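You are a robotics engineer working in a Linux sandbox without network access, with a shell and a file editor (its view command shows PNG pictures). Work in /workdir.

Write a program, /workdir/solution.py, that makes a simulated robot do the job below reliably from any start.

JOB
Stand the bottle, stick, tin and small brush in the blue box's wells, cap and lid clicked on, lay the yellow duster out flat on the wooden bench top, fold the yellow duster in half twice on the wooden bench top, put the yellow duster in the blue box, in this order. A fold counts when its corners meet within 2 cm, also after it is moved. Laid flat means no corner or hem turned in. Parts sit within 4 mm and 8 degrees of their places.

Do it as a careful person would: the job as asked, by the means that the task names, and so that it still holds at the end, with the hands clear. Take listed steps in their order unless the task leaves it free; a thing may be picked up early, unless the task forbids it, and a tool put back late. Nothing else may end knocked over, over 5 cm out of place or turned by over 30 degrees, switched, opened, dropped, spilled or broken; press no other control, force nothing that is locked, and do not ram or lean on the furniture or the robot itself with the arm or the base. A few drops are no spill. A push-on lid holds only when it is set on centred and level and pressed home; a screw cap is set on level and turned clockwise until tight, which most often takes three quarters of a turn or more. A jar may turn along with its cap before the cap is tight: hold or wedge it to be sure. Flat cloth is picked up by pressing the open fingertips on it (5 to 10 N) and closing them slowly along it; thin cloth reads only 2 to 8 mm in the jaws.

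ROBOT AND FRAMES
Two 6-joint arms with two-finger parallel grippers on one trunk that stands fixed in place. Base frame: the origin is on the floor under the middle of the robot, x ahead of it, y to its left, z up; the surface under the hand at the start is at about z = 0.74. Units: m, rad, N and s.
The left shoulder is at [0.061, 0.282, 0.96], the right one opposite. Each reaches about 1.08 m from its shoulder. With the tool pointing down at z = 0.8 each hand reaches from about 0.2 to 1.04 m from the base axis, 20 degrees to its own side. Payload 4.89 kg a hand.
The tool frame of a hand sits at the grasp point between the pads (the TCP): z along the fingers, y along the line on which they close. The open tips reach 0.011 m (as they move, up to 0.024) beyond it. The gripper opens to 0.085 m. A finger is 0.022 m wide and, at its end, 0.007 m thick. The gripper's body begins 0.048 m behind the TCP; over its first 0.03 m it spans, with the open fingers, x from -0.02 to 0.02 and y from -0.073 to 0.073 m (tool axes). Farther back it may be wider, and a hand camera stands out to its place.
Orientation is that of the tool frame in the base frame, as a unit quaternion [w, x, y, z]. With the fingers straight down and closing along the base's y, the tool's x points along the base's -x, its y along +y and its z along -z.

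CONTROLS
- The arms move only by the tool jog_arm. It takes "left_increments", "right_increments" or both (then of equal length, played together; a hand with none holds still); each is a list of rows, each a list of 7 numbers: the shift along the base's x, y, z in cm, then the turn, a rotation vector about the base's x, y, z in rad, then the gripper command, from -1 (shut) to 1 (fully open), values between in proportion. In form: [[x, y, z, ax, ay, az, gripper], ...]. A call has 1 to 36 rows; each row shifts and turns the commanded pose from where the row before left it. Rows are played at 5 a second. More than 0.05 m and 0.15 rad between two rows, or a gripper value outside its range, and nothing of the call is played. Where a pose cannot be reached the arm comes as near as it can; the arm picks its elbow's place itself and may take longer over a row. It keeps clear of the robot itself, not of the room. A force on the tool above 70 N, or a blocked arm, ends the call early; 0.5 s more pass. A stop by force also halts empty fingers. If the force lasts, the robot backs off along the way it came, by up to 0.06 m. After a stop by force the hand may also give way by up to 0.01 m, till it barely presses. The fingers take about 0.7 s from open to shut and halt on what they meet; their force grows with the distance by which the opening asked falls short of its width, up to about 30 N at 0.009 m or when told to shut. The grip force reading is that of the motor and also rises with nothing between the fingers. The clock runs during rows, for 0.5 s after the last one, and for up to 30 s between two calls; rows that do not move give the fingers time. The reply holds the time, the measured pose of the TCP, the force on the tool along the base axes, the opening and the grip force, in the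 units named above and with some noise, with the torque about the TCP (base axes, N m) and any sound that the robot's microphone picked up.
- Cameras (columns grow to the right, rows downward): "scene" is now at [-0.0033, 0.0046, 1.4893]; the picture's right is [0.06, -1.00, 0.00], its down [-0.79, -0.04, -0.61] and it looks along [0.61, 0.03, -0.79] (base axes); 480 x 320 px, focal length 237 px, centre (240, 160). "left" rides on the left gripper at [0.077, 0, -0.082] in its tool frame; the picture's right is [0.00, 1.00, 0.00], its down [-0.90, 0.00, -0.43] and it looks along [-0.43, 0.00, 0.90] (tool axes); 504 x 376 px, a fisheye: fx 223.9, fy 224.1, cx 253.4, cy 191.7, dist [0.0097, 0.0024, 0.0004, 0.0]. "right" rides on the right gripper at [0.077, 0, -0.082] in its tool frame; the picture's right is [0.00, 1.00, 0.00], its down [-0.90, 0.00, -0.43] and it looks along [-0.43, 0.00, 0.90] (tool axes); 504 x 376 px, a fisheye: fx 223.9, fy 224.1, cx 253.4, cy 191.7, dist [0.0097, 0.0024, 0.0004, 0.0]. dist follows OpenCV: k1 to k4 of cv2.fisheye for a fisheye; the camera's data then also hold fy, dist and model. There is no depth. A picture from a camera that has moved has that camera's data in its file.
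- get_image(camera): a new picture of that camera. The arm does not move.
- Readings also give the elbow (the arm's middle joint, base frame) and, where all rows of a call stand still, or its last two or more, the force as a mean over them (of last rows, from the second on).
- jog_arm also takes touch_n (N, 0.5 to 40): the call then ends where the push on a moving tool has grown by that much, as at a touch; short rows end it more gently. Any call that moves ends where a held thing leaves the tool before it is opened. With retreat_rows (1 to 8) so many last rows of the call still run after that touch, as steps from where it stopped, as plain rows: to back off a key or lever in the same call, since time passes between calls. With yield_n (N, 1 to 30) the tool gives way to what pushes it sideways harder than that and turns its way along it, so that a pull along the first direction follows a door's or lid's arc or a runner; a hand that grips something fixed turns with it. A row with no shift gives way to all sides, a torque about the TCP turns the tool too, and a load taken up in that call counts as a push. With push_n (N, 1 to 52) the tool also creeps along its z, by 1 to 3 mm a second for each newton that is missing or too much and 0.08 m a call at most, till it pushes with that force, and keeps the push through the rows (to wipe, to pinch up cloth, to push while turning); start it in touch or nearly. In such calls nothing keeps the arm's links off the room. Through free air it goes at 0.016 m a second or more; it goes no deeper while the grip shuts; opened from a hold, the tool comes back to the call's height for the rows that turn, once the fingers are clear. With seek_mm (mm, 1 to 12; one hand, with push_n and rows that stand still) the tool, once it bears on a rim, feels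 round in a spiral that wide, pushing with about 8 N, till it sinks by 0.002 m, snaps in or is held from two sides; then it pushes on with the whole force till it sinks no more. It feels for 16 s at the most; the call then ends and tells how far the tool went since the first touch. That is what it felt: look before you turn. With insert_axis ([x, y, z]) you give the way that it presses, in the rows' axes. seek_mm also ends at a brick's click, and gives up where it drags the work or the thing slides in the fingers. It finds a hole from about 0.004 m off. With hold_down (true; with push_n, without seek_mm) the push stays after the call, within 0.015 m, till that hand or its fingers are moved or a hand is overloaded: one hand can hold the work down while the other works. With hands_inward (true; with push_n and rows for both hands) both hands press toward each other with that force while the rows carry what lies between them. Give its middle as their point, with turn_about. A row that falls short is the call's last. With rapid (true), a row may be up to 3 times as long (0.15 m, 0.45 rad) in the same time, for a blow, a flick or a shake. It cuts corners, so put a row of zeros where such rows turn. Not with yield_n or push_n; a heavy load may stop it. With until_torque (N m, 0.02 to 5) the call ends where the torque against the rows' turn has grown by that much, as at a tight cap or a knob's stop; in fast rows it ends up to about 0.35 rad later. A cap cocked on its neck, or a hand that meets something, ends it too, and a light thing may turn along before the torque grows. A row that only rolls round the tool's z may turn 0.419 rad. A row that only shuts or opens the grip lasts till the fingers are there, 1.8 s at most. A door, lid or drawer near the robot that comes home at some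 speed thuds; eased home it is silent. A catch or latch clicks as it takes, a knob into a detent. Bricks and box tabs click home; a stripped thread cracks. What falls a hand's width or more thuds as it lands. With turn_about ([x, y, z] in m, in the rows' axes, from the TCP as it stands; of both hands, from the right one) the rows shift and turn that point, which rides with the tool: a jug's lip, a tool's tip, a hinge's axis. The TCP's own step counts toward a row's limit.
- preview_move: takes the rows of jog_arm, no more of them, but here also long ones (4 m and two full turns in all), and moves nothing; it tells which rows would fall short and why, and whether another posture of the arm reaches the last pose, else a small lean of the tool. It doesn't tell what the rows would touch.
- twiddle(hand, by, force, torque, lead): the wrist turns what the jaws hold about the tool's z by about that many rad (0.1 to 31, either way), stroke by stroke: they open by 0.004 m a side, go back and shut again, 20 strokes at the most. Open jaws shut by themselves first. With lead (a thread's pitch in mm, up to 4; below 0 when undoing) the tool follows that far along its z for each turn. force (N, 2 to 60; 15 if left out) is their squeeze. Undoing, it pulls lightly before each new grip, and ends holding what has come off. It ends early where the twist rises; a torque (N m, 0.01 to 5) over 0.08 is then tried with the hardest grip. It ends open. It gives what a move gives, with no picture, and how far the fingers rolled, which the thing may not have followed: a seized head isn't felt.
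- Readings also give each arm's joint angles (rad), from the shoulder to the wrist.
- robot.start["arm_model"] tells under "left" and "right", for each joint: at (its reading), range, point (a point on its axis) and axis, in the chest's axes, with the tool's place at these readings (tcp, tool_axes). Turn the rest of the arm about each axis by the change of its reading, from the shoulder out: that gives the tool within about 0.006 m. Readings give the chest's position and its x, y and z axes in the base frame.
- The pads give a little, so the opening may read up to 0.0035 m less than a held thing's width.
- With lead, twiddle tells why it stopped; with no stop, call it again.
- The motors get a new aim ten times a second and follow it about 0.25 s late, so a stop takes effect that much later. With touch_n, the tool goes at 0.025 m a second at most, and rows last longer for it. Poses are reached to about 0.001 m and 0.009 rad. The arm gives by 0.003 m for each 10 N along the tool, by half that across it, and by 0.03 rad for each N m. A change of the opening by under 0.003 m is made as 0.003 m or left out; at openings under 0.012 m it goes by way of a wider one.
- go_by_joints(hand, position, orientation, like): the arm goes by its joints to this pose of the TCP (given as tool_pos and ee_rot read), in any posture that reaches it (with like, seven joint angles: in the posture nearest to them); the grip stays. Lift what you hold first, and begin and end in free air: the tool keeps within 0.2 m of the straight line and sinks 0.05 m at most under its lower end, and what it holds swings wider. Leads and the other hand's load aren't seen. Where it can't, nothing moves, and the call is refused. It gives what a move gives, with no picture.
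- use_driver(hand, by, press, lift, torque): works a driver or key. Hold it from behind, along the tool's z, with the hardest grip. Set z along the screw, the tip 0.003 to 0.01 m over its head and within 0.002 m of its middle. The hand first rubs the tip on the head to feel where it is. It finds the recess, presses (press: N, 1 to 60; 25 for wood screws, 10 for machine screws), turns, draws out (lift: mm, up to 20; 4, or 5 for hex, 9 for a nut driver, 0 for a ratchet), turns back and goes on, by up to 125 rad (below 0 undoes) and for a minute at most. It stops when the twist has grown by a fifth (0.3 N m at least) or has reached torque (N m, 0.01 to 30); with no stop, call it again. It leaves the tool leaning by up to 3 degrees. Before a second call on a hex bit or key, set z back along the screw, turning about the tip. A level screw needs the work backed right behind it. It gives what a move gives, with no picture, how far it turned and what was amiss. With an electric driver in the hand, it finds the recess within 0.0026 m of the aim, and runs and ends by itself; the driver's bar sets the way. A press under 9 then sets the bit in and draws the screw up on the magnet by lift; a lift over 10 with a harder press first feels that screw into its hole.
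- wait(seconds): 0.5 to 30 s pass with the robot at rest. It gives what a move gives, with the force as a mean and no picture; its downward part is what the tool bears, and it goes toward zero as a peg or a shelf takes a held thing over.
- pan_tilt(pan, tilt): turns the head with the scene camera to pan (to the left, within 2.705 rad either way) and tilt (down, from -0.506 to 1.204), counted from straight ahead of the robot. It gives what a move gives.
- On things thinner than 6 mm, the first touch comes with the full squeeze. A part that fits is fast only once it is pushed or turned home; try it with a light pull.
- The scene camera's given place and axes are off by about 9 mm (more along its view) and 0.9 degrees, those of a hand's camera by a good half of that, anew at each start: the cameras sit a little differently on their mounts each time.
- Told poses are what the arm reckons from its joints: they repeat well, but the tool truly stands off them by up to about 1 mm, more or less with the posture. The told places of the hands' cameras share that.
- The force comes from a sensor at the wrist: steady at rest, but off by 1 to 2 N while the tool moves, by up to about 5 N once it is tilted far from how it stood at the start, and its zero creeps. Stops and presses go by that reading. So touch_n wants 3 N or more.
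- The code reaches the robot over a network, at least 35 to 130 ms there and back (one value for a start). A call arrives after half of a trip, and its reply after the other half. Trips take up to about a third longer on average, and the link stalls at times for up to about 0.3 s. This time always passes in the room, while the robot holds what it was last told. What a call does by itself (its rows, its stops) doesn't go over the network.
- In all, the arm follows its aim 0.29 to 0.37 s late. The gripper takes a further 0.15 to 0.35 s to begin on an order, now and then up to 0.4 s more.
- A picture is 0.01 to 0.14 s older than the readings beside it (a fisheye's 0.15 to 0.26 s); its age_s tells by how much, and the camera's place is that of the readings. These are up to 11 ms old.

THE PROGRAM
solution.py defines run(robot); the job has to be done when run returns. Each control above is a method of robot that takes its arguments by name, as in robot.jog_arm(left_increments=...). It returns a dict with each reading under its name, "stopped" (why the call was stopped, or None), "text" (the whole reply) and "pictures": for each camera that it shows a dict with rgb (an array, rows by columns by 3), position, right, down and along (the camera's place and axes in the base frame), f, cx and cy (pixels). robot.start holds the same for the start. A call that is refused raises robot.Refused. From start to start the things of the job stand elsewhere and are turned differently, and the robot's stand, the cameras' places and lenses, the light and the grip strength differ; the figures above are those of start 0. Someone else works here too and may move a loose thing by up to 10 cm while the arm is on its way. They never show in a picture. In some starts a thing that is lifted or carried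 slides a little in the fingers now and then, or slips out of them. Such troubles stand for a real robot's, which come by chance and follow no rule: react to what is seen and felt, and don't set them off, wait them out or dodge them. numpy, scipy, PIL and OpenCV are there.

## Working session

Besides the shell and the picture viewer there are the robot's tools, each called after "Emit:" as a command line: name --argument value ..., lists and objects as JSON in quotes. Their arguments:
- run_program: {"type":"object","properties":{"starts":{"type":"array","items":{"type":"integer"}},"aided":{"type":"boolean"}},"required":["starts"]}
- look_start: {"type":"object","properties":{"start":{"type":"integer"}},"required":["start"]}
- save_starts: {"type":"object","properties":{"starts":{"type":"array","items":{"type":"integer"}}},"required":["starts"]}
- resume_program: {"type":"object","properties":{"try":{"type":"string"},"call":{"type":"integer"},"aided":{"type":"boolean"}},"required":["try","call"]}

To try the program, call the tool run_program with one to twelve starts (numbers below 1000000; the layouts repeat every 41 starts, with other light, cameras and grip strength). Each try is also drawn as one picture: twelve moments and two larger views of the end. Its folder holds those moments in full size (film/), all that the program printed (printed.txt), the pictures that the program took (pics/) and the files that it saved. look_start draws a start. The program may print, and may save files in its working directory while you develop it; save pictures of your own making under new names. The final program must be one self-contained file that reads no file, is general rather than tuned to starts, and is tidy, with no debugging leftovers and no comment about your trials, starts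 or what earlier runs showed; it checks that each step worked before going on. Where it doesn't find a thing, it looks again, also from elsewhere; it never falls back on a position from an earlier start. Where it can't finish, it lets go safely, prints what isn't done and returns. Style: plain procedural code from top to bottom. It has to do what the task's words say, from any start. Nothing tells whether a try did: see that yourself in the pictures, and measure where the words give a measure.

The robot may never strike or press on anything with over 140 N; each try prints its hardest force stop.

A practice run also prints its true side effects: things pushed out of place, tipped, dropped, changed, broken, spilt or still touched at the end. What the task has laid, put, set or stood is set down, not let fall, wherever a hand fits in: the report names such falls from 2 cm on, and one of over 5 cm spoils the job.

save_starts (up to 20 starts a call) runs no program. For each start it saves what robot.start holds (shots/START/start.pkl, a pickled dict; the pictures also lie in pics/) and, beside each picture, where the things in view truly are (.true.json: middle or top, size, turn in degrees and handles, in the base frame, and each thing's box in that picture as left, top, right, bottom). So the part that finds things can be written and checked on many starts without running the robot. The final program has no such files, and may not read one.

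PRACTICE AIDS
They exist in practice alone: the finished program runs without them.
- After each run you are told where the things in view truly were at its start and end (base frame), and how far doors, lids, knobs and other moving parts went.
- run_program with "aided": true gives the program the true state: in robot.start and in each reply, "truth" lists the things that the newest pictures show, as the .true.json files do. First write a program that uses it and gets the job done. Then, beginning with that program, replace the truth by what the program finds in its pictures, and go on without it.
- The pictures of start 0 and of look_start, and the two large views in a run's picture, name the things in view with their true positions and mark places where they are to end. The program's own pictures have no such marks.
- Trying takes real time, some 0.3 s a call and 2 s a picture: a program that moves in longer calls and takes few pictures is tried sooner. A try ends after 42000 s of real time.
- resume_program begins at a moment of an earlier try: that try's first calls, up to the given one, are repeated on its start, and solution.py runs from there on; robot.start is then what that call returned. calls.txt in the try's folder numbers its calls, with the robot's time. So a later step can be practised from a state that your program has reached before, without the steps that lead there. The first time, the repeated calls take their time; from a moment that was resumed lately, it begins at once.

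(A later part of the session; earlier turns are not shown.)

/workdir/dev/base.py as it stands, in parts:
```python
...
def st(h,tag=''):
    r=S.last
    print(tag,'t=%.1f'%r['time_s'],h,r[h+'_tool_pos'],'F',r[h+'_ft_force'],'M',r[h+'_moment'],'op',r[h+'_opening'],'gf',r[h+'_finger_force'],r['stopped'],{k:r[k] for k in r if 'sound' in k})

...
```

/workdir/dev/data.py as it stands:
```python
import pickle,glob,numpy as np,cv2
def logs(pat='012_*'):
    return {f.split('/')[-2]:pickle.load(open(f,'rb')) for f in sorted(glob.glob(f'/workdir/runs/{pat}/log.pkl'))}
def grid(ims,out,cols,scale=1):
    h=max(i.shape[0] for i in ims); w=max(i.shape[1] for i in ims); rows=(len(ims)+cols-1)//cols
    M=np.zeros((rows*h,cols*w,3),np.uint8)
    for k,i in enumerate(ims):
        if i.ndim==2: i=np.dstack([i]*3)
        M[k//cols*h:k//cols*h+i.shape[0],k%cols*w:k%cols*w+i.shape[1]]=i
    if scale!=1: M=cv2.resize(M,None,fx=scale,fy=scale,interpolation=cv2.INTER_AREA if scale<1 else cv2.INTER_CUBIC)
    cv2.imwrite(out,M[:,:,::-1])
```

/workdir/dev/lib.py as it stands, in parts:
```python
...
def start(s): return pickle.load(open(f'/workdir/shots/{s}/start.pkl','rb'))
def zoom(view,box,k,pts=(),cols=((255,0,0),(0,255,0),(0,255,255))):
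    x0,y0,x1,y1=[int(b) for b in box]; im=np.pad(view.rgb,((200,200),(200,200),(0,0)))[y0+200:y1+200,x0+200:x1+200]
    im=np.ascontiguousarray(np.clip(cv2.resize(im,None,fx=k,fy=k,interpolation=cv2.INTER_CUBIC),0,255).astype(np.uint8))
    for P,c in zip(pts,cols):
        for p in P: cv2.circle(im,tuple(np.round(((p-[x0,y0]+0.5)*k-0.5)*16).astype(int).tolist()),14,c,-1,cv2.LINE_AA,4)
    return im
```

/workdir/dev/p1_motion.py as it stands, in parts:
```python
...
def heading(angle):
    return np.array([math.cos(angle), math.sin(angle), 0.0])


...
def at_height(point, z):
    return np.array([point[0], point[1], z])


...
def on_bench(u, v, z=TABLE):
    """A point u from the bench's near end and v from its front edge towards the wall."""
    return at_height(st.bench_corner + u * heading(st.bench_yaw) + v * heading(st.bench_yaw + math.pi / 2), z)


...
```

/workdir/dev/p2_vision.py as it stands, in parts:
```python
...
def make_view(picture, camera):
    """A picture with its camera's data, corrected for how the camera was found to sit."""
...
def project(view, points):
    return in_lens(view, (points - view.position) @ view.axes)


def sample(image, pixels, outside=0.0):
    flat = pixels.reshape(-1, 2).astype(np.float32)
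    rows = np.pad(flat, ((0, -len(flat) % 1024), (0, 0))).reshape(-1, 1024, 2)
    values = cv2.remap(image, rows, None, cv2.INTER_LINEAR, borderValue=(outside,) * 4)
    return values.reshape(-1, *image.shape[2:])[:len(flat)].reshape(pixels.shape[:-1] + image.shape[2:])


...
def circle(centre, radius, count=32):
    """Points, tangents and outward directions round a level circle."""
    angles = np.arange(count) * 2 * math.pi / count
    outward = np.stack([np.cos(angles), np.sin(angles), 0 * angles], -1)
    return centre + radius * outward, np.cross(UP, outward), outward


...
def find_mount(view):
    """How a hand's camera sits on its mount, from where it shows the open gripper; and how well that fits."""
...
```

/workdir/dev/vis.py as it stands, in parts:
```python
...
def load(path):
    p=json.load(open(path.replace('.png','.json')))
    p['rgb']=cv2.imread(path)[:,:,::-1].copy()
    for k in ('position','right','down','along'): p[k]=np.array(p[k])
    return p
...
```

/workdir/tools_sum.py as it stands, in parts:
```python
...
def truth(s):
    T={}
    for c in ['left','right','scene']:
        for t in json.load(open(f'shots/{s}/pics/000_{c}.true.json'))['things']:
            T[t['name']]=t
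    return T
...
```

```bash
cd /workdir/dev; cat p1_motion.py; echo ------------; cat p2_vision.py; echo -----------; cat lib.py
```

```text
"""Pack the care kit, lay the duster out flat, fold it twice and put it in the box."""
import math
from types import SimpleNamespace

import cv2
import numpy as np
from scipy.ndimage import gaussian_filter1d
from scipy.spatial.transform import Rotation

HANDS = ("left", "right")
SIDE = {"left": 1.0, "right": -1.0}
UP = np.array([0.0, 0.0, 1.0])
TABLE = 0.74
FULL_OPEN = 0.085
CAMERA_AT = np.array([0.0769, 0.0, -0.0809])
CAMERA_AXES = np.array([[0.0, -0.9027, -0.4303], [1.0, 0.0, 0.0], [0.0, -0.4303, 0.9027]])
LONGEST_STRETCH = 0.808
NO_LEAN = np.zeros(2)

st = SimpleNamespace()


class Trouble(Exception):
    """A step that did not work."""


# ---------------------------------------------------------------- geometry

def wrap(angle, period=2 * math.pi):
    return (angle + period / 2) % period - period / 2


def heading(angle):
    return np.array([math.cos(angle), math.sin(angle), 0.0])


def bearing(vector):
    return math.atan2(vector[1], vector[0])


def at_height(point, z):
    return np.array([point[0], point[1], z])


def flat_distance(a, b):
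    return math.hypot(a[0] - b[0], a[1] - b[1])


def attitude(yaw, lean=NO_LEAN):
    """Tool pointing down, camera on the side opposite to yaw, fingers then leant along lean."""
    return (Rotation.from_rotvec([lean[1], -lean[0], 0.0])
            * Rotation.from_euler("yz", [math.pi, yaw]))


def yaw_and_lean(rotation):
    z = rotation.as_matrix()[:, 2]
    lean = z[:2] * math.atan2(math.hypot(z[0], z[1]), -z[2]) / max(math.hypot(z[0], z[1]), 1e-9)
    upright = Rotation.from_rotvec([-lean[1], lean[0], 0.0]) * rotation
    return bearing(-upright.as_matrix()[:, 0]), lean


def tip_length(opening):
    """How far the fingertips reach beyond the TCP at this opening."""
    return math.sqrt(0.0571 ** 2 - (opening / 2 - 0.005) ** 2) - 0.0328


def on_bench(u, v, z=TABLE):
    """A point u from the bench's near end and v from its front edge towards the wall."""
    return at_height(st.bench_corner + u * heading(st.bench_yaw) + v * heading(st.bench_yaw + math.pi / 2), z)


def bench_uv(points):
    offset = np.asarray(points)[..., :2] - st.bench_corner[:2]
    return np.stack([offset @ heading(st.bench_yaw)[:2], offset @ heading(st.bench_yaw + math.pi / 2)[:2]], -1)


# ---------------------------------------------------------------- the arms' shape and reach

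def shoulder(hand):
    return np.array([0.06, 0.42 * SIDE[hand], 0.96])


def arm_heading(hand, wrist):
    d = wrist - shoulder(hand)
    return bearing(d) + SIDE[hand] * math.asin(min(1.0, 0.133 / math.hypot(d[0], d[1])))


def arm_shape(hand, position, rotation):
    """Stretch of the arm, roll of its last joint and balls (x, y, z, radius) that cover its links."""
    axes = rotation.as_matrix()
    z = axes[:, 2]
    wrist = position - 0.242 * z
    angle = arm_heading(hand, wrist)
    ahead, across = heading(angle), heading(angle + math.pi / 2)
    outward = SIDE[hand] * across
    link = np.cross(z, across)
    link /= np.linalg.norm(link)
    inner = wrist - 0.1 * link
    r, h = (inner - shoulder(hand)) @ ahead, inner[2] - 0.96
    stretch = math.hypot(r, h)
    roll = math.atan2(np.cross(link, axes[:, 0]) @ z, -axes[:, 0] @ link)
    rise = math.atan2(h, r) + math.acos(min(1.0, (0.425 ** 2 + stretch ** 2 - 0.392 ** 2) / (0.85 * stretch)))
    elbow = shoulder(hand) + 0.425 * (math.cos(rise) * ahead + math.sin(rise) * UP)
    outer = inner + 0.127 * outward
    balls = [[*(elbow + (outer - elbow) * s), 0.05] for s in (0.25, 0.5, 0.75)]
    balls += [[*elbow, 0.075], [*(elbow - 0.138 * outward), 0.075], [*outer, 0.06],
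              [*(inner + 0.06 * outward), 0.045], [*inner, 0.05], [*(inner - 0.02 * link), 0.05],
              [*wrist, 0.05], [*(position - 0.17 * z), 0.042], [*(position - 0.11 * z), 0.042],
              [*(position + axes @ CAMERA_AT), 0.028]]
    return stretch, roll, np.array(balls)


def wall_gap(balls):
    return float(np.min(st.bench_width - bench_uv(balls)[:, 1] - balls[:, 3]))


def can_reach(hand, position, yaw, lean=NO_LEAN):
    stretch, roll, balls = arm_shape(hand, position, attitude(yaw, lean))
    return (0.2 < stretch < LONGEST_STRETCH and abs(roll) < 2.95 and wall_gap(balls) > 0.012
            and np.min(balls[:, 2] - balls[:, 3]) > TABLE + 0.008)


def least_lean(hand, position, yaw, lean=NO_LEAN, most=1.05):
    """The lean nearest to the wished one with which the hand gets there, or None."""
    out = heading(bearing(position - shoulder(hand)))[:2]
    to_wall = heading(st.bench_yaw + math.pi / 2)[:2]
    for amount in np.arange(0.0, most, 0.05):
        for way in (out, (out + to_wall) / np.linalg.norm(out + to_wall), to_wall):
            if can_reach(hand, position, yaw, lean + amount * way):
                return lean + amount * way
    return None


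# ---------------------------------------------------------------- moving

def keep(reply):
    st.reply = reply
    st.heard += [line for line in reply["text"].splitlines() if line.startswith("heard")]
    return reply


def tool_position(hand):
    return np.array(st.reply[hand + "_tool_pos"])


def tool_rotation(hand):
    w, x, y, z = st.reply[hand + "_ee_rot"]
    return Rotation.from_quat([x, y, z, w])


def tool_yaw(hand):
    return yaw_and_lean(tool_rotation(hand))[0]


def opening(hand):
    return st.reply[hand + "_opening"]


def grip_command(width):
    return float(np.clip(2 * width / FULL_OPEN - 1, -1, 1))


def still_rows(hand, count):
    return [[0.0] * 6 + [st.grip[hand]]] * count


def play(rows, **options):
    """Play rows for one or both hands, in calls of at most 36; returns why they stopped, or None."""
    for first in range(0, len(next(iter(rows.values()))), 36):
        part = {hand: [[float(x) for x in row] for row in rows[hand][first:first + 36]] for hand in rows}
        reply = keep(st.robot.jog_arm(**{hand + "_increments": part[hand] for hand in part}, **options))
        for hand in part:
            st.grip[hand] = part[hand][-1][6]
        if reply["stopped"]:
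            return reply["stopped"]
    return None


def unwound(hand, position, yaw):
    """The yaw, counted so that the way to it does not cross the last joint's stop."""
    middle = arm_heading(hand, position)
    return middle + wrap(yaw - middle)


def path_rows(paths, step):
    """Rows that lead the hands together through their lists of (position, yaw, lean)."""
    rows, now = {hand: [] for hand in paths}, {}
    for hand in paths:
        yaw, lean = yaw_and_lean(tool_rotation(hand))
        now[hand] = np.r_[tool_position(hand), unwound(hand, tool_position(hand), yaw), lean]
    for poses in zip(*paths.values()):
        goal = {hand: np.r_[p, unwound(hand, p, yaw), lean] for hand, (p, yaw, lean) in zip(paths, poses)}
        count = math.ceil(max(max(np.linalg.norm((goal[hand] - now[hand])[:3]) / step,
                                  np.linalg.norm((goal[hand] - now[hand])[3:]) / 0.14, 1) for hand in paths))
        for hand in paths:
            way = np.linspace(now[hand], goal[hand], count + 1)
            for a, b in zip(way, way[1:]):
                turn = attitude(b[3], b[4:]) * attitude(a[3], a[4:]).inv()
                rows[hand].append([*(100 * (b - a)[:3]), *turn.as_rotvec(), st.grip[hand]])
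        now = goal
    return rows


def travel(paths, step=0.045, rest=0, **options):
    rows = path_rows(paths, step)
    return play({hand: rows[hand] + still_rows(hand, rest) for hand in rows}, **options)


def pose(hand, position, yaw, lean=NO_LEAN):
    """A pose at this place that the hand can take, leaning no more than it must."""
    found = least_lean(hand, position, yaw, lean)
    if found is None:
        raise Trouble("the %s hand cannot reach %s" % (hand, np.round(position, 2)))
    return position, yaw, found


def shift(hand, by, step=0.045, rest=0, **options):
    return travel({hand: [(tool_position(hand) + by, *yaw_and_lean(tool_rotation(hand)))]}, step, rest, **options)


def set_jaws(hands, width, count=1):
    goal = grip_command(width)
    play({hand: [[0.0] * 6 + [g] for g in np.linspace(st.grip[hand], goal, count + 1)[1:]] for hand in hands})
------------


# ---------------------------------------------------------------- pictures

def make_view(picture, camera):
    """A picture with its camera's data, corrected for how the camera was found to sit."""
    axes = np.array([picture["right"], picture["down"], picture["along"]]).T
    mount = st.mount[camera]
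    return SimpleNamespace(
        rgb=np.asarray(picture["rgb"], np.float32), position=picture["position"] + axes @ mount[:3],
        axes=axes @ Rotation.from_rotvec(mount[3:]).as_matrix(), dist=picture.get("dist"),
        focal=np.array([picture["f"], picture.get("fy", picture["f"])]),
        centre=np.array([picture["cx"], picture["cy"]]))


def in_lens(view, local):
    """Pixels of points given in the camera's own axes."""
    across = np.hypot(local[..., 0], local[..., 1]) + 1e-12
    if view.dist is None:
        scale = 1 / np.maximum(local[..., 2], 1e-3)
    else:
        angle = np.arctan2(across, local[..., 2])
        scale = angle * np.polyval([*view.dist[::-1], 1.0], angle ** 2) / across
    return view.centre + view.focal * local[..., :2] * scale[..., None]


def project(view, points):
    return in_lens(view, (points - view.position) @ view.axes)


def sample(image, pixels, outside=0.0):
    flat = pixels.reshape(-1, 2).astype(np.float32)
    rows = np.pad(flat, ((0, -len(flat) % 1024), (0, 0))).reshape(-1, 1024, 2)
    values = cv2.remap(image, rows, None, cv2.INTER_LINEAR, borderValue=(outside,) * 4)
    return values.reshape(-1, *image.shape[2:])[:len(flat)].reshape(pixels.shape[:-1] + image.shape[2:])


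def edge_profiles(image, pixels, normals, reach):
    """Offsets along the normals, and how fast the image changes at each of them."""
    offsets = np.arange(-reach - 2, reach + 2.01, 0.25)
    line = pixels[:, None] + offsets[:, None] * normals[:, None]
    tangents = (normals[:, ::-1] * [1, -1])[:, None]
    values = np.mean([sample(image, line + side * tangents) for side in (-1.0, 0.0, 1.0)], 0)
    return offsets[8:-8], gaussian_filter1d(values, 3.0, axis=1, order=1)[:, 8:-8] * 4


def fit_outline(image, outline, guess, spread, reaches, rising=False):
    """Fit the numbers of outline(numbers) -> (pixels, outward normals) to the image's edges.

    Returns the numbers and the share of the outline under which an edge was found.
    """
    numbers = guess = np.array(guess, float)
    for reach in reaches:
        pixels, normals = outline(numbers)
        offsets, slopes = edge_profiles(image, pixels, normals, reach)
        strength = np.maximum(slopes.mean(2), 0) if rising else np.linalg.norm(slopes, axis=2)
        peak = np.clip(np.argmax(strength * np.exp(-0.3 * (offsets / reach) ** 2), 1), 1, len(offsets) - 2)
        before, at, after = (strength[np.arange(len(peak)), peak + k] for k in (-1, 0, 1))
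        found = offsets[peak] + 0.125 * (after - before) / np.maximum(2 * at - before - after, 1e-6)
        weight = np.minimum(at / (np.median(at) + 1e-6), 1.0) * (at > np.maximum(before, after))
        jacobian = np.array([np.sum((outline(numbers + nudge)[0] - pixels) * normals, 1)
                             for nudge in np.diag(spread) / 100]).T * 100
        step = np.zeros(len(numbers))
        for tolerance in np.array([1.0, 0.6, 0.4, 0.25, 0.2, 0.2]) * reach:
            trust = weight / (tolerance ** 2 + (found - jacobian @ step) ** 2)
            step = np.linalg.solve(jacobian.T @ (trust[:, None] * jacobian) + np.eye(len(step)),
                                   jacobian.T @ (trust * found) + (guess - numbers) / spread)
        numbers = numbers + step * spread
    return numbers, float(np.mean((np.abs(found - jacobian @ step) < 0.9) & (weight > 0.15)))


def in_picture(to_pixels, points, tangents, outward):
    """Pixels of outline points and the outline's outward normals there."""
    pixels = to_pixels(points)
    normals = (to_pixels(points + 1e-4 * tangents) - pixels)[..., ::-1] * [1, -1]
    side = np.sign(np.sum(normals * (to_pixels(points + 1e-4 * outward) - pixels), -1))
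    return pixels, normals * (side / (np.linalg.norm(normals, axis=-1) + 1e-12))[..., None]


def straight_edges(edges, count):
    """Points, tangents and outward directions along edges given as (start, end, outward)."""
    start, end, outward = (np.repeat(np.array(column, float), count, 0) for column in zip(*edges))
    share = np.tile(np.linspace(0.12, 0.88, count), len(edges))[:, None]
    return start + share * (end - start), (end - start) / np.linalg.norm(end - start, axis=1)[:, None], outward


def circle(centre, radius, count=32):
    """Points, tangents and outward directions round a level circle."""
    angles = np.arange(count) * 2 * math.pi / count
    outward = np.stack([np.cos(angles), np.sin(angles), 0 * angles], -1)
    return centre + radius * outward, np.cross(UP, outward), outward


def joined(*outlines):
    return tuple(np.concatenate(column) for column in zip(*outlines))


def gripper_outline():
    """The edges of the open pads and of the palm that a hand's camera sees, in that camera's axes."""
    half, tip, middle, back = 0.00944, 0.0081, -0.01, -0.0281
    edges = []
    for side in (-1, 1):
        inner, outer, palm = side * 0.04156, side * 0.0496, side * 0.01495
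        edges += [((half, inner, tip), (half, outer, tip), (1, 0, 1)),
                  ((half, inner, tip), (-half, inner, tip), (0, -side, 1)),
                  ((-half, inner, tip), (-half, inner, middle), (0, -side, 0)),
                  ((-half, inner, middle), (-half, inner, back), (0, -side, 0)),
                  ((-half, inner, back), (-half, (inner + outer) / 2, back), (-1, 0, -1)),
                  ((half, outer, tip), (half, outer, 0.0), (0, side, 0)),
                  ((0.011, palm, -0.0497), (0.011, palm / 2, -0.0497), (0, 0, 1)),
                  ((0.011, palm, -0.0497), (0.011, palm, -0.0517), (0, side, 0))]
    points, tangents, outward = straight_edges(edges, 6)
    return (points - CAMERA_AT) @ CAMERA_AXES, tangents @ CAMERA_AXES, outward @ CAMERA_AXES


def find_mount(view):
    """How a hand's camera sits on its mount, from where it shows the open gripper; and how well that fits."""
    edges = gripper_outline()

    def outline(mount):
        turn = Rotation.from_rotvec(mount[3:]).as_matrix()
        return in_picture(lambda points: in_lens(view, (points - mount[:3]) @ turn), *edges)

    steps = np.arange(-0.014, 0.0141, 0.001)
    shifts = np.stack(np.meshgrid(steps, steps, steps[::2]), -1).reshape(-1, 3)
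    light = cv2.GaussianBlur(np.log(view.rgb.mean(2) + 8), (0, 0), 1.5)
    pixels, normals = in_lens(view, edges[0] - shifts[:, None]), outline(np.zeros(6))[1]
    contrast = np.tanh(2 * (sample(light, pixels + 2 * normals) - sample(light, pixels - 2 * normals))).mean(1)
    guess = np.r_[shifts[np.argmax(contrast)], 0.0, 0.0, 0.0]
    return fit_outline(view.rgb, outline, guess, [0.005] * 3 + [0.007] * 3, (5, 3, 2, 1.5), rising=True)
-----------
import glob,pickle,sys
for f in sorted(glob.glob('/workdir/dev/p[0-9]*.py')): exec(compile(open(f).read(),f,'exec'))
from data import logs,grid
np.set_printoptions(suppress=True,linewidth=170,precision=2)
st.mount={c:np.zeros(6) for c in ('left','right','scene')}
def start(s): return pickle.load(open(f'/workdir/shots/{s}/start.pkl','rb'))
def zoom(view,box,k,pts=(),cols=((255,0,0),(0,255,0),(0,255,255))):
    x0,y0,x1,y1=[int(b) for b in box]; im=np.pad(view.rgb,((200,200),(200,200),(0,0)))[y0+200:y1+200,x0+200:x1+200]
    im=np.ascontiguousarray(np.clip(cv2.resize(im,None,fx=k,fy=k,interpolation=cv2.INTER_CUBIC),0,255).astype(np.uint8))
    for P,c in zip(pts,cols):
        for p in P: cv2.circle(im,tuple(np.round(((p-[x0,y0]+0.5)*k-0.5)*16).astype(int).tolist()),14,c,-1,cv2.LINE_AA,4)
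    return im
```

```bash
cd /workdir/dev; cat data.py; echo -----; cat e2.py; echo ------; cat ../tools_sum.py; ls ../shots/0 ../shots/0/pics; ls ../runs
```

```text
import pickle,glob,numpy as np,cv2
def logs(pat='012_*'):
    return {f.split('/')[-2]:pickle.load(open(f,'rb')) for f in sorted(glob.glob(f'/workdir/runs/{pat}/log.pkl'))}
def grid(ims,out,cols,scale=1):
    h=max(i.shape[0] for i in ims); w=max(i.shape[1] for i in ims); rows=(len(ims)+cols-1)//cols
    M=np.zeros((rows*h,cols*w,3),np.uint8)
    for k,i in enumerate(ims):
        if i.ndim==2: i=np.dstack([i]*3)
        M[k//cols*h:k//cols*h+i.shape[0],k%cols*w:k%cols*w+i.shape[1]]=i
    if scale!=1: M=cv2.resize(M,None,fx=scale,fy=scale,interpolation=cv2.INTER_AREA if scale<1 else cv2.INTER_CUBIC)
    cv2.imwrite(out,M[:,:,::-1])
-----
def run(robot):
    init(robot)
    move2({'right':(np.array([0.45,-0.45,1.0]),down(0)),'left':(np.array([0.55,0.25,1.0]),down(0))})
    pic('scene')
    T={k:dict(v) for k,v in S.truth.items()}
    box=np.array(T['care kit box']['centre']); a=math.radians(T['care kit box']['yaw'])
    u=np.array([math.cos(a),math.sin(a),0]); v=np.array([-math.sin(a),math.cos(a),0])
    W={'cleaner bottle':0.0805,'filler stick':0.0297,'wax tin':-0.0253,'seam brush':-0.0863,'tin lid':-0.0253,'bottle cap':0.0805}
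    D={'cleaner bottle':0.045,'filler stick':0.022,'wax tin':0.011,'seam brush':0.009,'tin lid':0.008,'bottle cap':0.016}
    HOME={'right':np.array([0.45,-0.45,1.0]),'left':np.array([0.55,0.25,1.0])}
    h=None
    for n in ['seam brush','wax tin','tin lid','filler stick','cleaner bottle','bottle cap']:
        c=np.array(T[n]['centre']); top=T[n]['foot_top_z'][1]; w=T[n]['size'][1]
        h2='left' if arm('left',np.r_[c[:2],0.88],down(0))[0]<0.80 else 'right'
        if h and h2!=h: move(h,HOME[h],down(0))
        h=h2
        yaw=a; ya=a
        if n=='seam brush':
            yaw=(math.radians(T[n]['yaw'])-a+math.pi/2)%math.pi-math.pi/2+a
        if n in('filler stick','cleaner bottle','bottle cap','tin lid'): ya=a+math.pi/2
        if n in('wax tin',): ya=a+math.pi/2; yaw=a+math.pi/2
        z=top-D[n]+tip(w)
        op=gcmd(w+0.012)
        move(h,np.r_[pos(h)[:2],0.88])
        move(h,np.r_[c[:2],0.88],down(yaw),op)
        settle(h,np.r_[c[:2],z],down(yaw)); st(h,n+' at'); 
        move(h,g=-1,hold=2); st(h,'shut')
        if S.last[h+'_opening']<0.01: return
        move(h,np.r_[c[:2],0.88],hold=1); st(h,'lifted'); pic(h); print(S.truth[n])
        wp=box+0.113*u+W[n]*v
        off=z-0.74
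        zr={'tin lid':0.785,'bottle cap':0.845}.get(n,0.772)
        move(h,np.r_[wp[:2],0.90],down(ya))
        settle(h,np.r_[wp[:2],zr+off+0.004],down(ya)); st(h,'over'); pic(h); print(S.truth[n], wp)
        r=jog({h:[[0,0,-0.3,0,0,0,-1]]*15},touch_n=5); st(h,'touch'); print('bottom',pos(h)[2]-off); 
        if n in('tin lid','bottle cap'):
            r=jog({h:[[0,0,0,0,0,0,-1]]*10},push_n=35); st(h,'push'); print(r['text'].split('pan, tilt')[1])
        pic(h); print(S.truth[n])
        move(h,g=op,hold=2); st(h,'open')
        move(h,np.r_[wp[:2],0.90]); pic(h); print(S.truth[n])
    move(h,HOME[h],down(0),1)
------
import json,glob,pickle,numpy as np
def truth(s):
    T={}
    for c in ['left','right','scene']:
        for t in json.load(open(f'shots/{s}/pics/000_{c}.true.json'))['things']:
            T[t['name']]=t
    return T
if __name__=='__main__':
  for s in range(44):
    T=truth(s)
    b=T['wooden bench top']; a=np.radians(b['yaw']); R=np.array([[np.cos(a),np.sin(a)],[-np.sin(a),np.cos(a)]])
    f=lambda n: ('%6.3f,%6.3f'%tuple(R@(np.array(T[n]['centre'][:2])-b['top'][:2]))) if n in T else '     --      '
    print('%2d'%s,b['top'],b['yaw'],b['size'],'|',' | '.join(f(n) for n in ['care kit box','green tray','yellow duster','cleaner bottle','bottle cap','wax tin','tin lid','filler stick','seam brush']), set(T)-{'care kit box','green tray','yellow duster','cleaner bottle','bottle cap','wax tin','tin lid','filler stick','seam brush','blue box','wooden bench top'}, [ (n,T[n]['tilt']) for n in T if T[n].get('tilt')])
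../shots/0:
pics
start.pkl

../shots/0/pics:
000_left.json
000_left.png
000_left.true.json
000_right.json
000_right.png
000_right.true.json
000_scene.json
000_scene.png
000_scene.true.json
002_start1
005_start1
006_start1
007_start4
008_start13
008_start40
009_start13
010_start13
011_start13
012_start0
012_start20
012_start25
012_start26
012_start3
012_start32
012_start39
012_start9
013_start13
014_start13
015_start13
016_start13
017_start13
018_start13
019_start13
020_start13
021_start13
022_start13
023_start13
024_start13
025_start13
026_start13
027_start13
028_start13
029_start13
030_start13
031_start13
032_start13
033_start13
034_start13
035_start13
036_start13
037_start13
038_start13
```

View /workdir/start0/pics/000_scene.png

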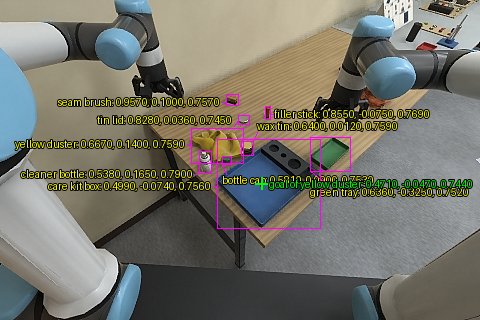

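```bash
cd /workdir/dev; cat d1.py; rm -f /tmp/m.png; python3 - <<'E'
from lib import *
L=logs()
ims=[]
for k in ['012_start0','012_start25','012_start32']:
    print(k,[(e['tag'],e.get('hand')) for e in L[k]])
    ims+=[e['pic']['rgb'] for e in L[k] if e['tag'] in('scene','survey')][:3]
grid(ims,'/tmp/m.png',3)
E
```

```text
def run(robot):
    import pickle
    st.robot=robot; st.heard=[]; keep(robot.start); st.grip={h:1.0 for h in HANDS}
    T={t['name']:t for t in robot.start['truth']}
    b=T['wooden bench top']; st.bench_yaw=a=math.radians(b['yaw']); st.bench_width=0.78
    st.bench_corner=np.array(b['top'])-0.74*heading(a)-0.39*heading(a+math.pi/2)
    log=[]
    def pic(h,tag):
        r=robot.get_image(camera=h)
        for t in r['truth']: T[t['name']]=t
        log.append(dict(tag=tag,hand=h,pic=r['pictures'][h],pos=tool_position(h),rot=tool_rotation(h).as_matrix(),truth=dict(T),opening=opening(h)))
    def go(h,p,yaw):
        try: q=pose(h,p,yaw)
        except Trouble as e: print(e); return False
        s=travel({h:[q]},rest=1)
        e=np.linalg.norm(tool_position(h)-p)
        if s or e>0.004: print('short',h,p,e,s)
        return True
    PARK={'left':np.array([0.45,0.36,1.02]),'right':np.array([0.45,-0.42,1.02])}
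    wells=np.array(T['care kit box']['centre'])+0.113*heading(a)
    travel({h:[pose(h,PARK[h],0)] for h in HANDS})
    log.append(dict(tag='scene',pic=robot.get_image(camera='scene')['pictures']['scene'],truth=dict(T)))
    for h in ['right','left']:
        for u,v in ([(0.45,0.32)] if h=='right' else [(0.17,0.52),(0.36,0.55)]):
            go(h,on_bench(u,v,1.02),a); pic(h,'survey')
        m=arm_heading(h,wells)
        for dy,z,off in [(-1.4,0.87,0.0),(-0.7,0.87,0.06),(0,0.96,0.0),(0.7,0.87,0.0),(1.4,0.87,0.06)]:
            go(h,at_height(wells+off*heading(m+dy),z),m+dy); pic(h,'cal')
        for n in ['cleaner bottle','filler stick','wax tin','seam brush','bottle cap','tin lid']:
            c=np.array(T[n]['centre'])
            if (flat_distance(c,shoulder('left'))<flat_distance(c,shoulder('right'))+0.03)!=(h=='left'): continue
            m=arm_heading(h,c)
            if go(h,at_height(c,0.875),m): pic(h,n)
        travel({h:[pose(h,PARK[h],0)]})
    pickle.dump(log,open('log.pkl','wb'))
012_start0 [('scene', None), ('survey', 'right'), ('cal', 'right'), ('cal', 'right'), ('cal', 'right'), ('cal', 'right'), ('cal', 'right'), ('filler stick', 'right'), ('survey', 'left'), ('survey', 'left'), ('cal', 'left'), ('cal', 'left'), ('cal', 'left'), ('cal', 'left'), ('cal', 'left'), ('cleaner bottle', 'left'), ('wax tin', 'left'), ('seam brush', 'left'), ('bottle cap', 'left'), ('tin lid', 'left')]
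012_start25 [('scene', None), ('survey', 'right'), ('cal', 'right'), ('cal', 'right'), ('cal', 'right'), ('cal', 'right'), ('cal', 'right'), ('survey', 'left'), ('survey', 'left'), ('cal', 'left'), ('cal', 'left'), ('cal', 'left'), ('cal', 'left'), ('cal', 'left'), ('cleaner bottle', 'left'), ('filler stick', 'left'), ('wax tin', 'left'), ('seam brush', 'left'), ('bottle cap', 'left'), ('tin lid', 'left')]
012_start32 [('scene', None), ('survey', 'right'), ('cal', 'right'), ('cal', 'right'), ('cal', 'right'), ('cal', 'right'), ('cal', 'right'), ('seam brush', 'right'), ('survey', 'left'), ('survey', 'left'), ('cal', 'left'), ('cal', 'left'), ('cal', 'left'), ('cal', 'left'), ('cal', 'left'), ('cleaner bottle', 'left'), ('filler stick', 'left'), ('wax tin', 'left'), ('bottle cap', 'left'), ('tin lid', 'left')]
```

View /tmp/m.png

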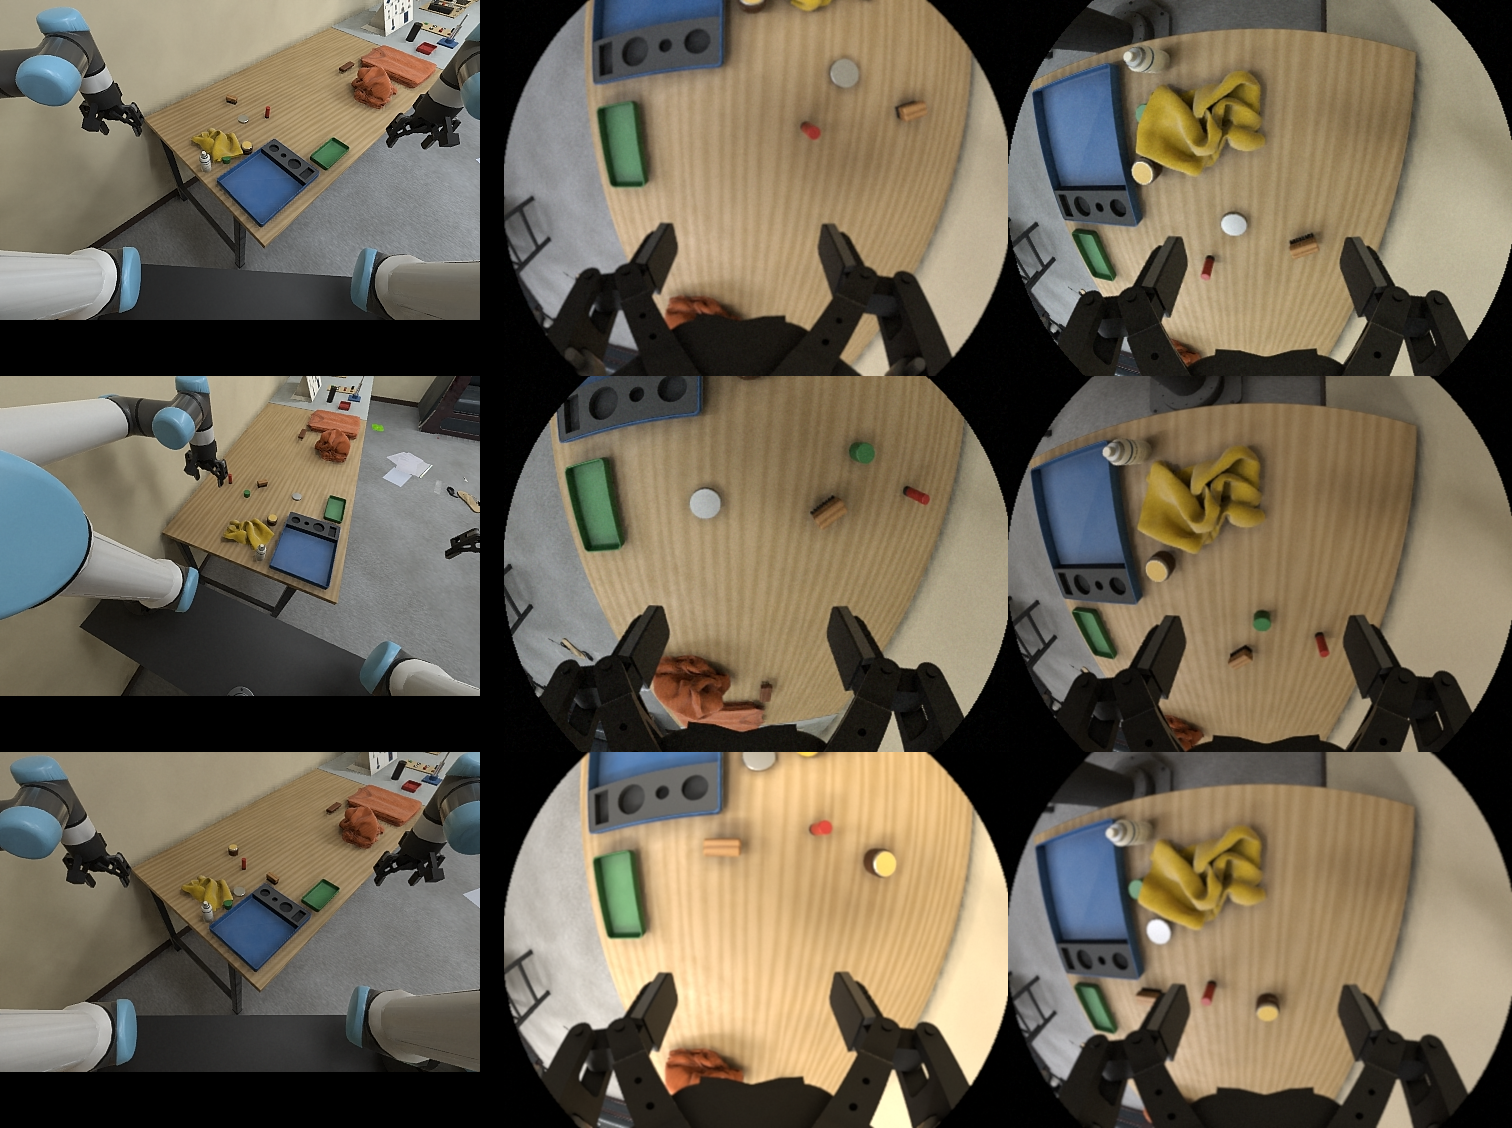

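```bash
cd /workdir; python3 - <<'E'
from tools_sum import *
for s in range(41):
    T=truth(s)
    b=T['wooden bench top']; a=np.radians(b['yaw']); R=np.array([[np.cos(a),np.sin(a)],[-np.sin(a),np.cos(a)]])
    f=lambda n: ('%3d,%3d'%tuple(np.round(1000*(R@(np.array(T[n]['centre'][:2])-b['top'][:2])+[.74,.39])))) if n in T else '  --   '
    print('%2d'%s,'|'.join(f(n) for n in ['care kit box','cleaner bottle','filler stick','wax tin','seam brush','bottle cap','tin lid']), round(T['seam brush']['yaw']-b['yaw']) if 'seam brush' in T else '', round(T['care kit box']['yaw']-b['yaw']))
E
```

```text
 0 175,156| 34,353|427,407|214,316|376,603|117,330|330,466 113 0
 1 176,155|447,376|310,400|206,328|369,343|323,485|304,339 99 0
 2 175,155| 39,379|310,523|250,328|490,257|117,330|391,483 149 0
 3 174,155| 43,320|251,330|289,464|434,245|307,633| 36,442 -79 0
 4 175,155| 44,425|200,565|277,331|447,313|119,326|455,408 -68 0
 5 176,155|388,482| 24,423|208,322|250,529|434,268|398,385 158 0
 6 175,156| 41,411|394,371|501,331|280,417|117,330|304,502 -67 0
 7 175,155| 24,411|435,418|192,314|265,356|117,330|350,430 222 0
 8 175,155| 34,391|439,402|340,614|353,494|117,330|346,347 -131 0
 9 175,155|349,498|425,379|226,317|223,480|457,519|389,294 208 0
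10 175,155| 33,316|431,211|235,342|413,618| 43,502|397,392 -45 0
11 175,155| 34,386|332,611|234,326|386,509|384,256|266,510 -58 0
12 175,155| 41,406|383,548|235,319|295,464|117,330|416,431 187 0
13 175,155| 27,326|285,307|242,520|271,369| 46,410|503,262 46 0
14 175,155| 38,319|493,233|243,317|452,421|272,444|464,528 182 0
15 175,155| 45,422|372,509|208,321|340,576|374,335|275,329 129 0
16 175,155| 33,367|330,505|338,566|399,417|210,319|361,326 -43 0
17 175,155| 34,362|254,452|191,313|389,399|377,530|409,297 -24 0
18 175,155| 51,324|442,393|427,267|307,506|117,330|234,337 72 0
19 175,156| 31,359|418,556|266,457|347,529|207,324|374,352 -27 0
20 174,155| 32,466|380,597|196,321|499,435|427,214|321,543 -20 0
21 175,155| 36,425|427,352|190,329|381,518| 56,328|357,421 47 0
22 175,155| 34,318| 31,410|191,330|374,588|386,314|318,350 13 0
23 175,155| 48,323|392,314|377,510|355,433| 41,427|313,339 145 0
24 175,155| 28,419|290,444|495,434|353,366|118,319|280,367 -95 0
25 175,155| 52,322|426,641|252,337|476,469|372,517|465,271 -50 0
26 175,155| 31,459|431,369|217,329|375,249|455,679|301,425 185 0
27 175,155| 31,324|384,298|305,525|427,406| 28,394|323,415 124 0
28 175,155| 41,348|306,575|266,327|391,426| 40,417|423,230 -127 0
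29 176,155| 44,404|264,575|206,323|265,437|379,248|373,368 39 0
30 175,155| 39,421| 56,318|408,524|273,517|503,386|430,242 145 0
31 175,155| 36,401|408,246|203,314|483,425|268,420|384,512 -37 0
32 176,155| 56,316|353,417|396,529|383,273|151,307|235,328 -92 0
33 175,155| 23,353|395,595|276,418|412,502|146,307|423,302 219 0
34 175,155| 42,316|324,628|225,324|250,517| 42,510|332,406 115 0
35 175,155| 48,314|428,317|217,319|396,533| 53,408|437,234 -41 0
36 175,155| 26,377|296,421|360,630|344,529|117,330|394,347 167 0
37 175,155|268,399|382,415|229,488|408,492| 89,308|456,203 180 0
38 175,155| 60,307|367,349|402,540|246,495|117,330| 39,421 -118 0
39 175,155|362,334|424,399|215,338|420,495| 34,416|335,412 1 0
40 175,155|435,282|448,176|275,439|382,366|220,322|288,319 72 0
```

```bash
cd /workdir/dev; rm -f /tmp/m.png; python3 - <<'E'
from lib import *
L=logs()
ims=[]
for k,n in [('012_start0','bottle cap'),('012_start32','bottle cap'),('012_start0','wax tin'),('012_start20','wax tin'),('012_start9','wax tin'),('012_start32','tin lid'),('012_start3','filler stick'),('012_start3','tin lid')]:
    e=[e for e in L[k] if e['tag']==n][0]
    v=make_view(e['pic'],e['hand']); p=project(v,np.array(e['truth'][n]['centre']))
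    ims.append(zoom(v,(p[0]-62,p[1]-62,p[0]+62,p[1]+62),3))
grid(ims,'/tmp/m.png',4)
print(L['012_start0'][-1]['truth']['bottle cap'],L['012_start0'][-1]['truth']['yellow duster'])
E
```

```text
{'name': 'bottle cap', 'centre': [0.581, 0.09, 0.753], 'size': [0.034, 0.034, 0.027], 'yaw': -45.0, 'tilt': 0, 'foot_top_z': [0.74, 0.767]} {'name': 'yellow duster', 'centre': [0.667, 0.14, 0.759], 'corners': [[0.607, 0.026, 0.763], [0.762, 0.181, 0.745], [0.67, 0.246, 0.765], [0.568, 0.111, 0.754]], 'top_z': 0.8, 'own_corners': [[0.689, 0.196, 0.75], [0.762, 0.181, 0.745], [0.595, 0.08, 0.741], [0.57, 0.142, 0.741]], 'lies_open': 0.26}
```

View /tmp/m.png

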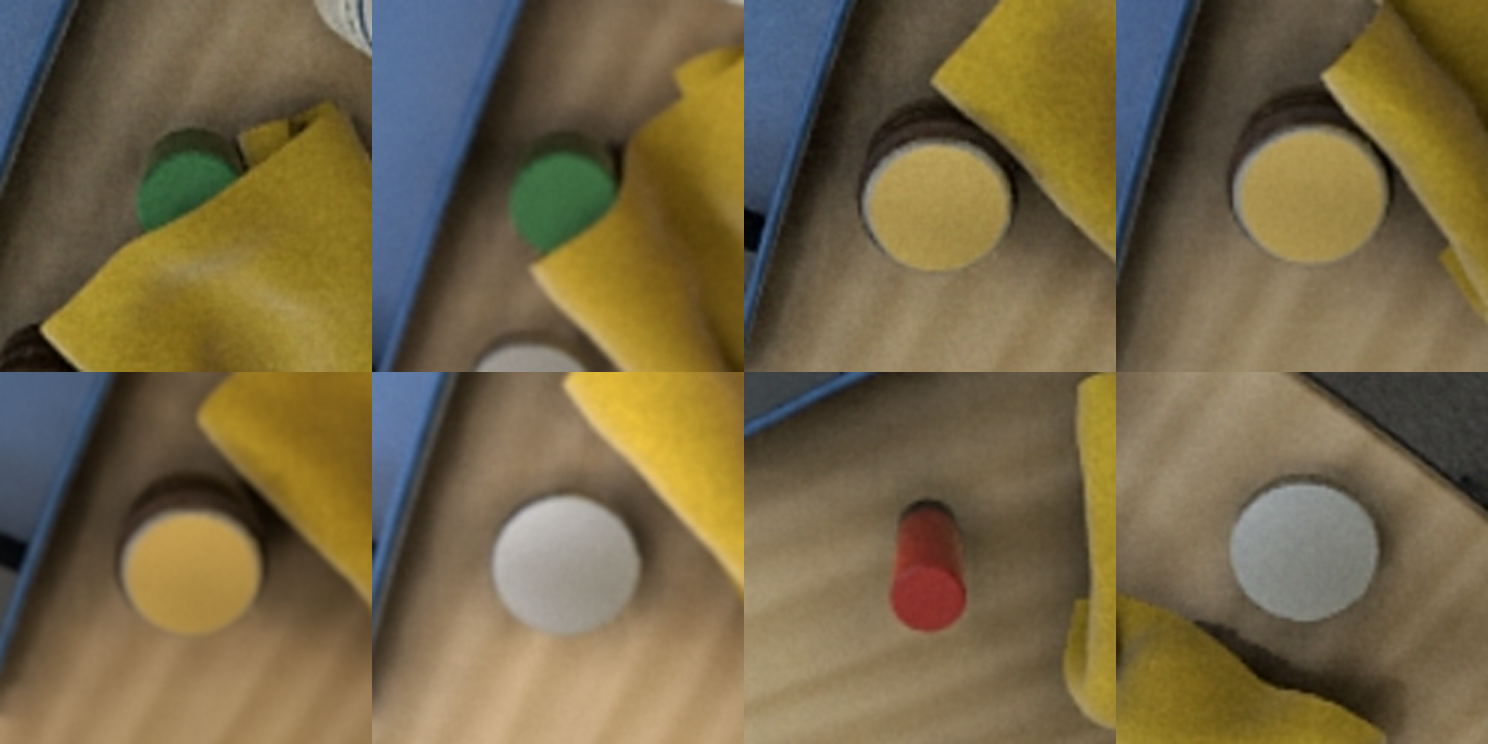

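```bash
cd /workdir/dev
python3 - <<'E'
import re
s=open('p2_vision.py').read()
old=s[s.index('def make_view'):s.index('def in_lens')]
new='''def make_view(picture, position, axes, mount):
    """A picture with its camera's data, corrected for how the camera sits on its mount."""
    return SimpleNamespace(
        rgb=np.asarray(picture["rgb"], np.float32), position=position + axes @ mount[:3],
        axes=axes @ Rotation.from_rotvec(mount[3:]).as_matrix(), dist=picture.get("dist"),
        focal=np.array([picture["f"], picture.get("fy", picture["f"])]),
        centre=np.array([picture["cx"], picture["cy"]]))


'''
open('p2_vision.py','w').write(s.replace(old,new))
E
cat >> lib.py <<'E'
BIAS=np.array([0,-0.001,-0.00045,-0.0009,0.0014,0.002])
def views(log):
    """entries get .v (calibrated view)"""
    M={}
    for h in HANDS:
        es=[e for e in log if e.get('hand')==h and e['opening']>0.084][:2]
        if es: M[h]=np.mean([find_mount(make_view(e['pic'],np.zeros(3),np.eye(3),np.zeros(6)))[0] for e in es],0)+BIAS
    for e in log:
        p=e['pic']
        if e.get('hand') in HANDS: e['v']=make_view(p,e['pos']+e['rot']@CAMERA_AT,e['rot']@CAMERA_AXES,M[e['hand']])
        else: e['v']=make_view(p,np.array(p['position']),np.array([p['right'],p['down'],p['along']]).T,np.zeros(6))
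    return log
def setbench(T):
    b=T['wooden bench top']; st.bench_yaw=a=math.radians(b['yaw']); st.bench_width=0.78
    st.bench_corner=np.array(b['top'])-0.74*heading(a)-0.39*heading(a+math.pi/2)
def vlogs():
    import os
    if not os.path.exists('/tmp/vlogs.pkl'): pickle.dump({k:views(l) for k,l in logs().items()},open('/tmp/vlogs.pkl','wb'))
    return pickle.load(open('/tmp/vlogs.pkl','rb'))
E
python3 - <<'E'
from lib import *
L=vlogs()
from collections import defaultdict
S=defaultdict(list)
for k,log in L.items():
    T=log[-1]['truth']; setbench(T)
    for e in log:
        if e['tag'] in('scene','cal'): continue
        v=e['v']
        g=np.array([on_bench(u,w) for u in np.arange(.3,.7,.01) for w in np.arange(.2,.75,.01)])
        px=project(v,g); ok=(np.linalg.norm(px-v.centre,axis=1)<200)&(px[:,1]<230)&(px[:,1]>0)
        if ok.sum()<100: continue
        wood=np.median(sample(v.rgb,px[ok]),0)
        def add(n,P):
            px=project(v,P)
            if np.linalg.norm(px.mean(0)-v.centre)>215 or px[:,1].max()>225 or px[:,1].min()<2: return
            f=np.log(sample(v.rgb,px)+8)-np.log(wood+8); f=np.median(f,0)
            S[n].append([f[0]-f[1],f[1]-f[2],f.mean()])
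        S['woodabs'].append([np.log(wood[0]/wood[1]),np.log(wood[1]/wood[2]),np.log(wood.mean())])
        for n,r in [('filler stick',.005),('wax tin',.012),('seam brush',.008),('bottle cap',.006),('tin lid',.012)]:
            c=at_height(T[n]['centre'],T[n]['foot_top_z'][1])
            if n=='bottle cap' and k in('012_start0','012_start32'): c=c-0.009*heading(st.bench_yaw+1.57); r=.002
            add(n,circle(c,r)[0])
        add('bottle',circle(at_height(T['cleaner bottle']['centre'],.815),.008)[0])
        add('duster',circle(at_height(T['yellow duster']['centre'],.765),.04)[0])
        add('box',circle(on_bench(.14,.155,.745),.06)[0])
        add('foam',circle(on_bench(.288,.205,.771),.002)[0])
        add('tray',circle(at_height(T['green tray']['centre'],.745),.015)[0])
        add('wall',circle(on_bench(.4,.80,.9),.01)[0])
        for u,w in [(.35,.72),(.1,.65),(.6,.5),(.55,.2)]: add('wood',circle(on_bench(u,w),.006)[0])
for n,x in S.items():
    x=np.array(x); print('%-13s'%n,len(x),'min',x.min(0),'med',np.median(x,0),'max',x.max(0))
E
```

```text
woodabs       57 min [0.1  0.22 4.65] med [0.17 0.3  4.87] max [0.22 0.39 5.17]
filler stick  31 min [ 0.29 -0.26 -0.71] med [ 0.8  -0.16 -0.5 ] max [ 0.84 -0.11  0.07]
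seam brush    34 min [ 0.02 -0.09 -0.27] med [ 0.1   0.07 -0.07] max [0.15 0.17 0.19]
tin lid       34 min [-0.18 -0.32 -0.18] med [-0.13 -0.25  0.15] max [-0.09 -0.08  0.61]
foam          25 min [-0.21 -0.32 -0.62] med [-0.18 -0.3  -0.47] max [-0.15 -0.26 -0.42]
tray          16 min [-0.58 -0.02 -0.2 ] med [-0.54 -0.   -0.14] max [-0.47  0.05 -0.08]
wood          76 min [-0.05 -0.11 -0.34] med [0.   0.01 0.  ] max [0.06 0.12 0.27]
wax tin       22 min [-0.08  0.07 -0.13] med [0.   0.22 0.18] max [0.03 0.34 0.31]
bottle cap    22 min [-0.7  -0.1  -0.56] med [-0.65  0.18 -0.43] max [-0.38  0.23  0.04]
bottle        13 min [-0.16 -0.3  -0.32] med [-0.11 -0.18 -0.06] max [-0.06 -0.1   0.3 ]
duster        13 min [ 0.02  0.54 -0.42] med [ 0.04  0.65 -0.31] max [ 0.08  0.77 -0.17]
box           9 min [-0.48 -0.65 -0.22] med [-0.41 -0.57 -0.08] max [-0.39 -0.56 -0.03]
wall          8 min [-0.08 -0.12  0.11] med [-0.08 -0.12  0.16] max [-0.07 -0.1   0.17]
```

```bash
cd /workdir/dev; rm -f /tmp/m.png; python3 - <<'E'
from lib import *
ims=[start(s)['pictures']['scene']['rgb'] for s in (1,5,13,17,22,25,28,34,37,41,42,43)]
grid(ims,'/tmp/m.png',4,0.75)
P=np.array([np.r_[start(s)['left_tool_pos'],start(s)['right_tool_pos'],start(s)['head pan, tilt']] for s in range(44)]); print(P.min(0),P.max(0))
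E
```

```text
[ 0.48  0.1   0.98  0.5  -0.41  0.98 -0.1   0.85] [ 0.71  0.41  1.09  0.71 -0.13  1.08  0.42  0.97]
```

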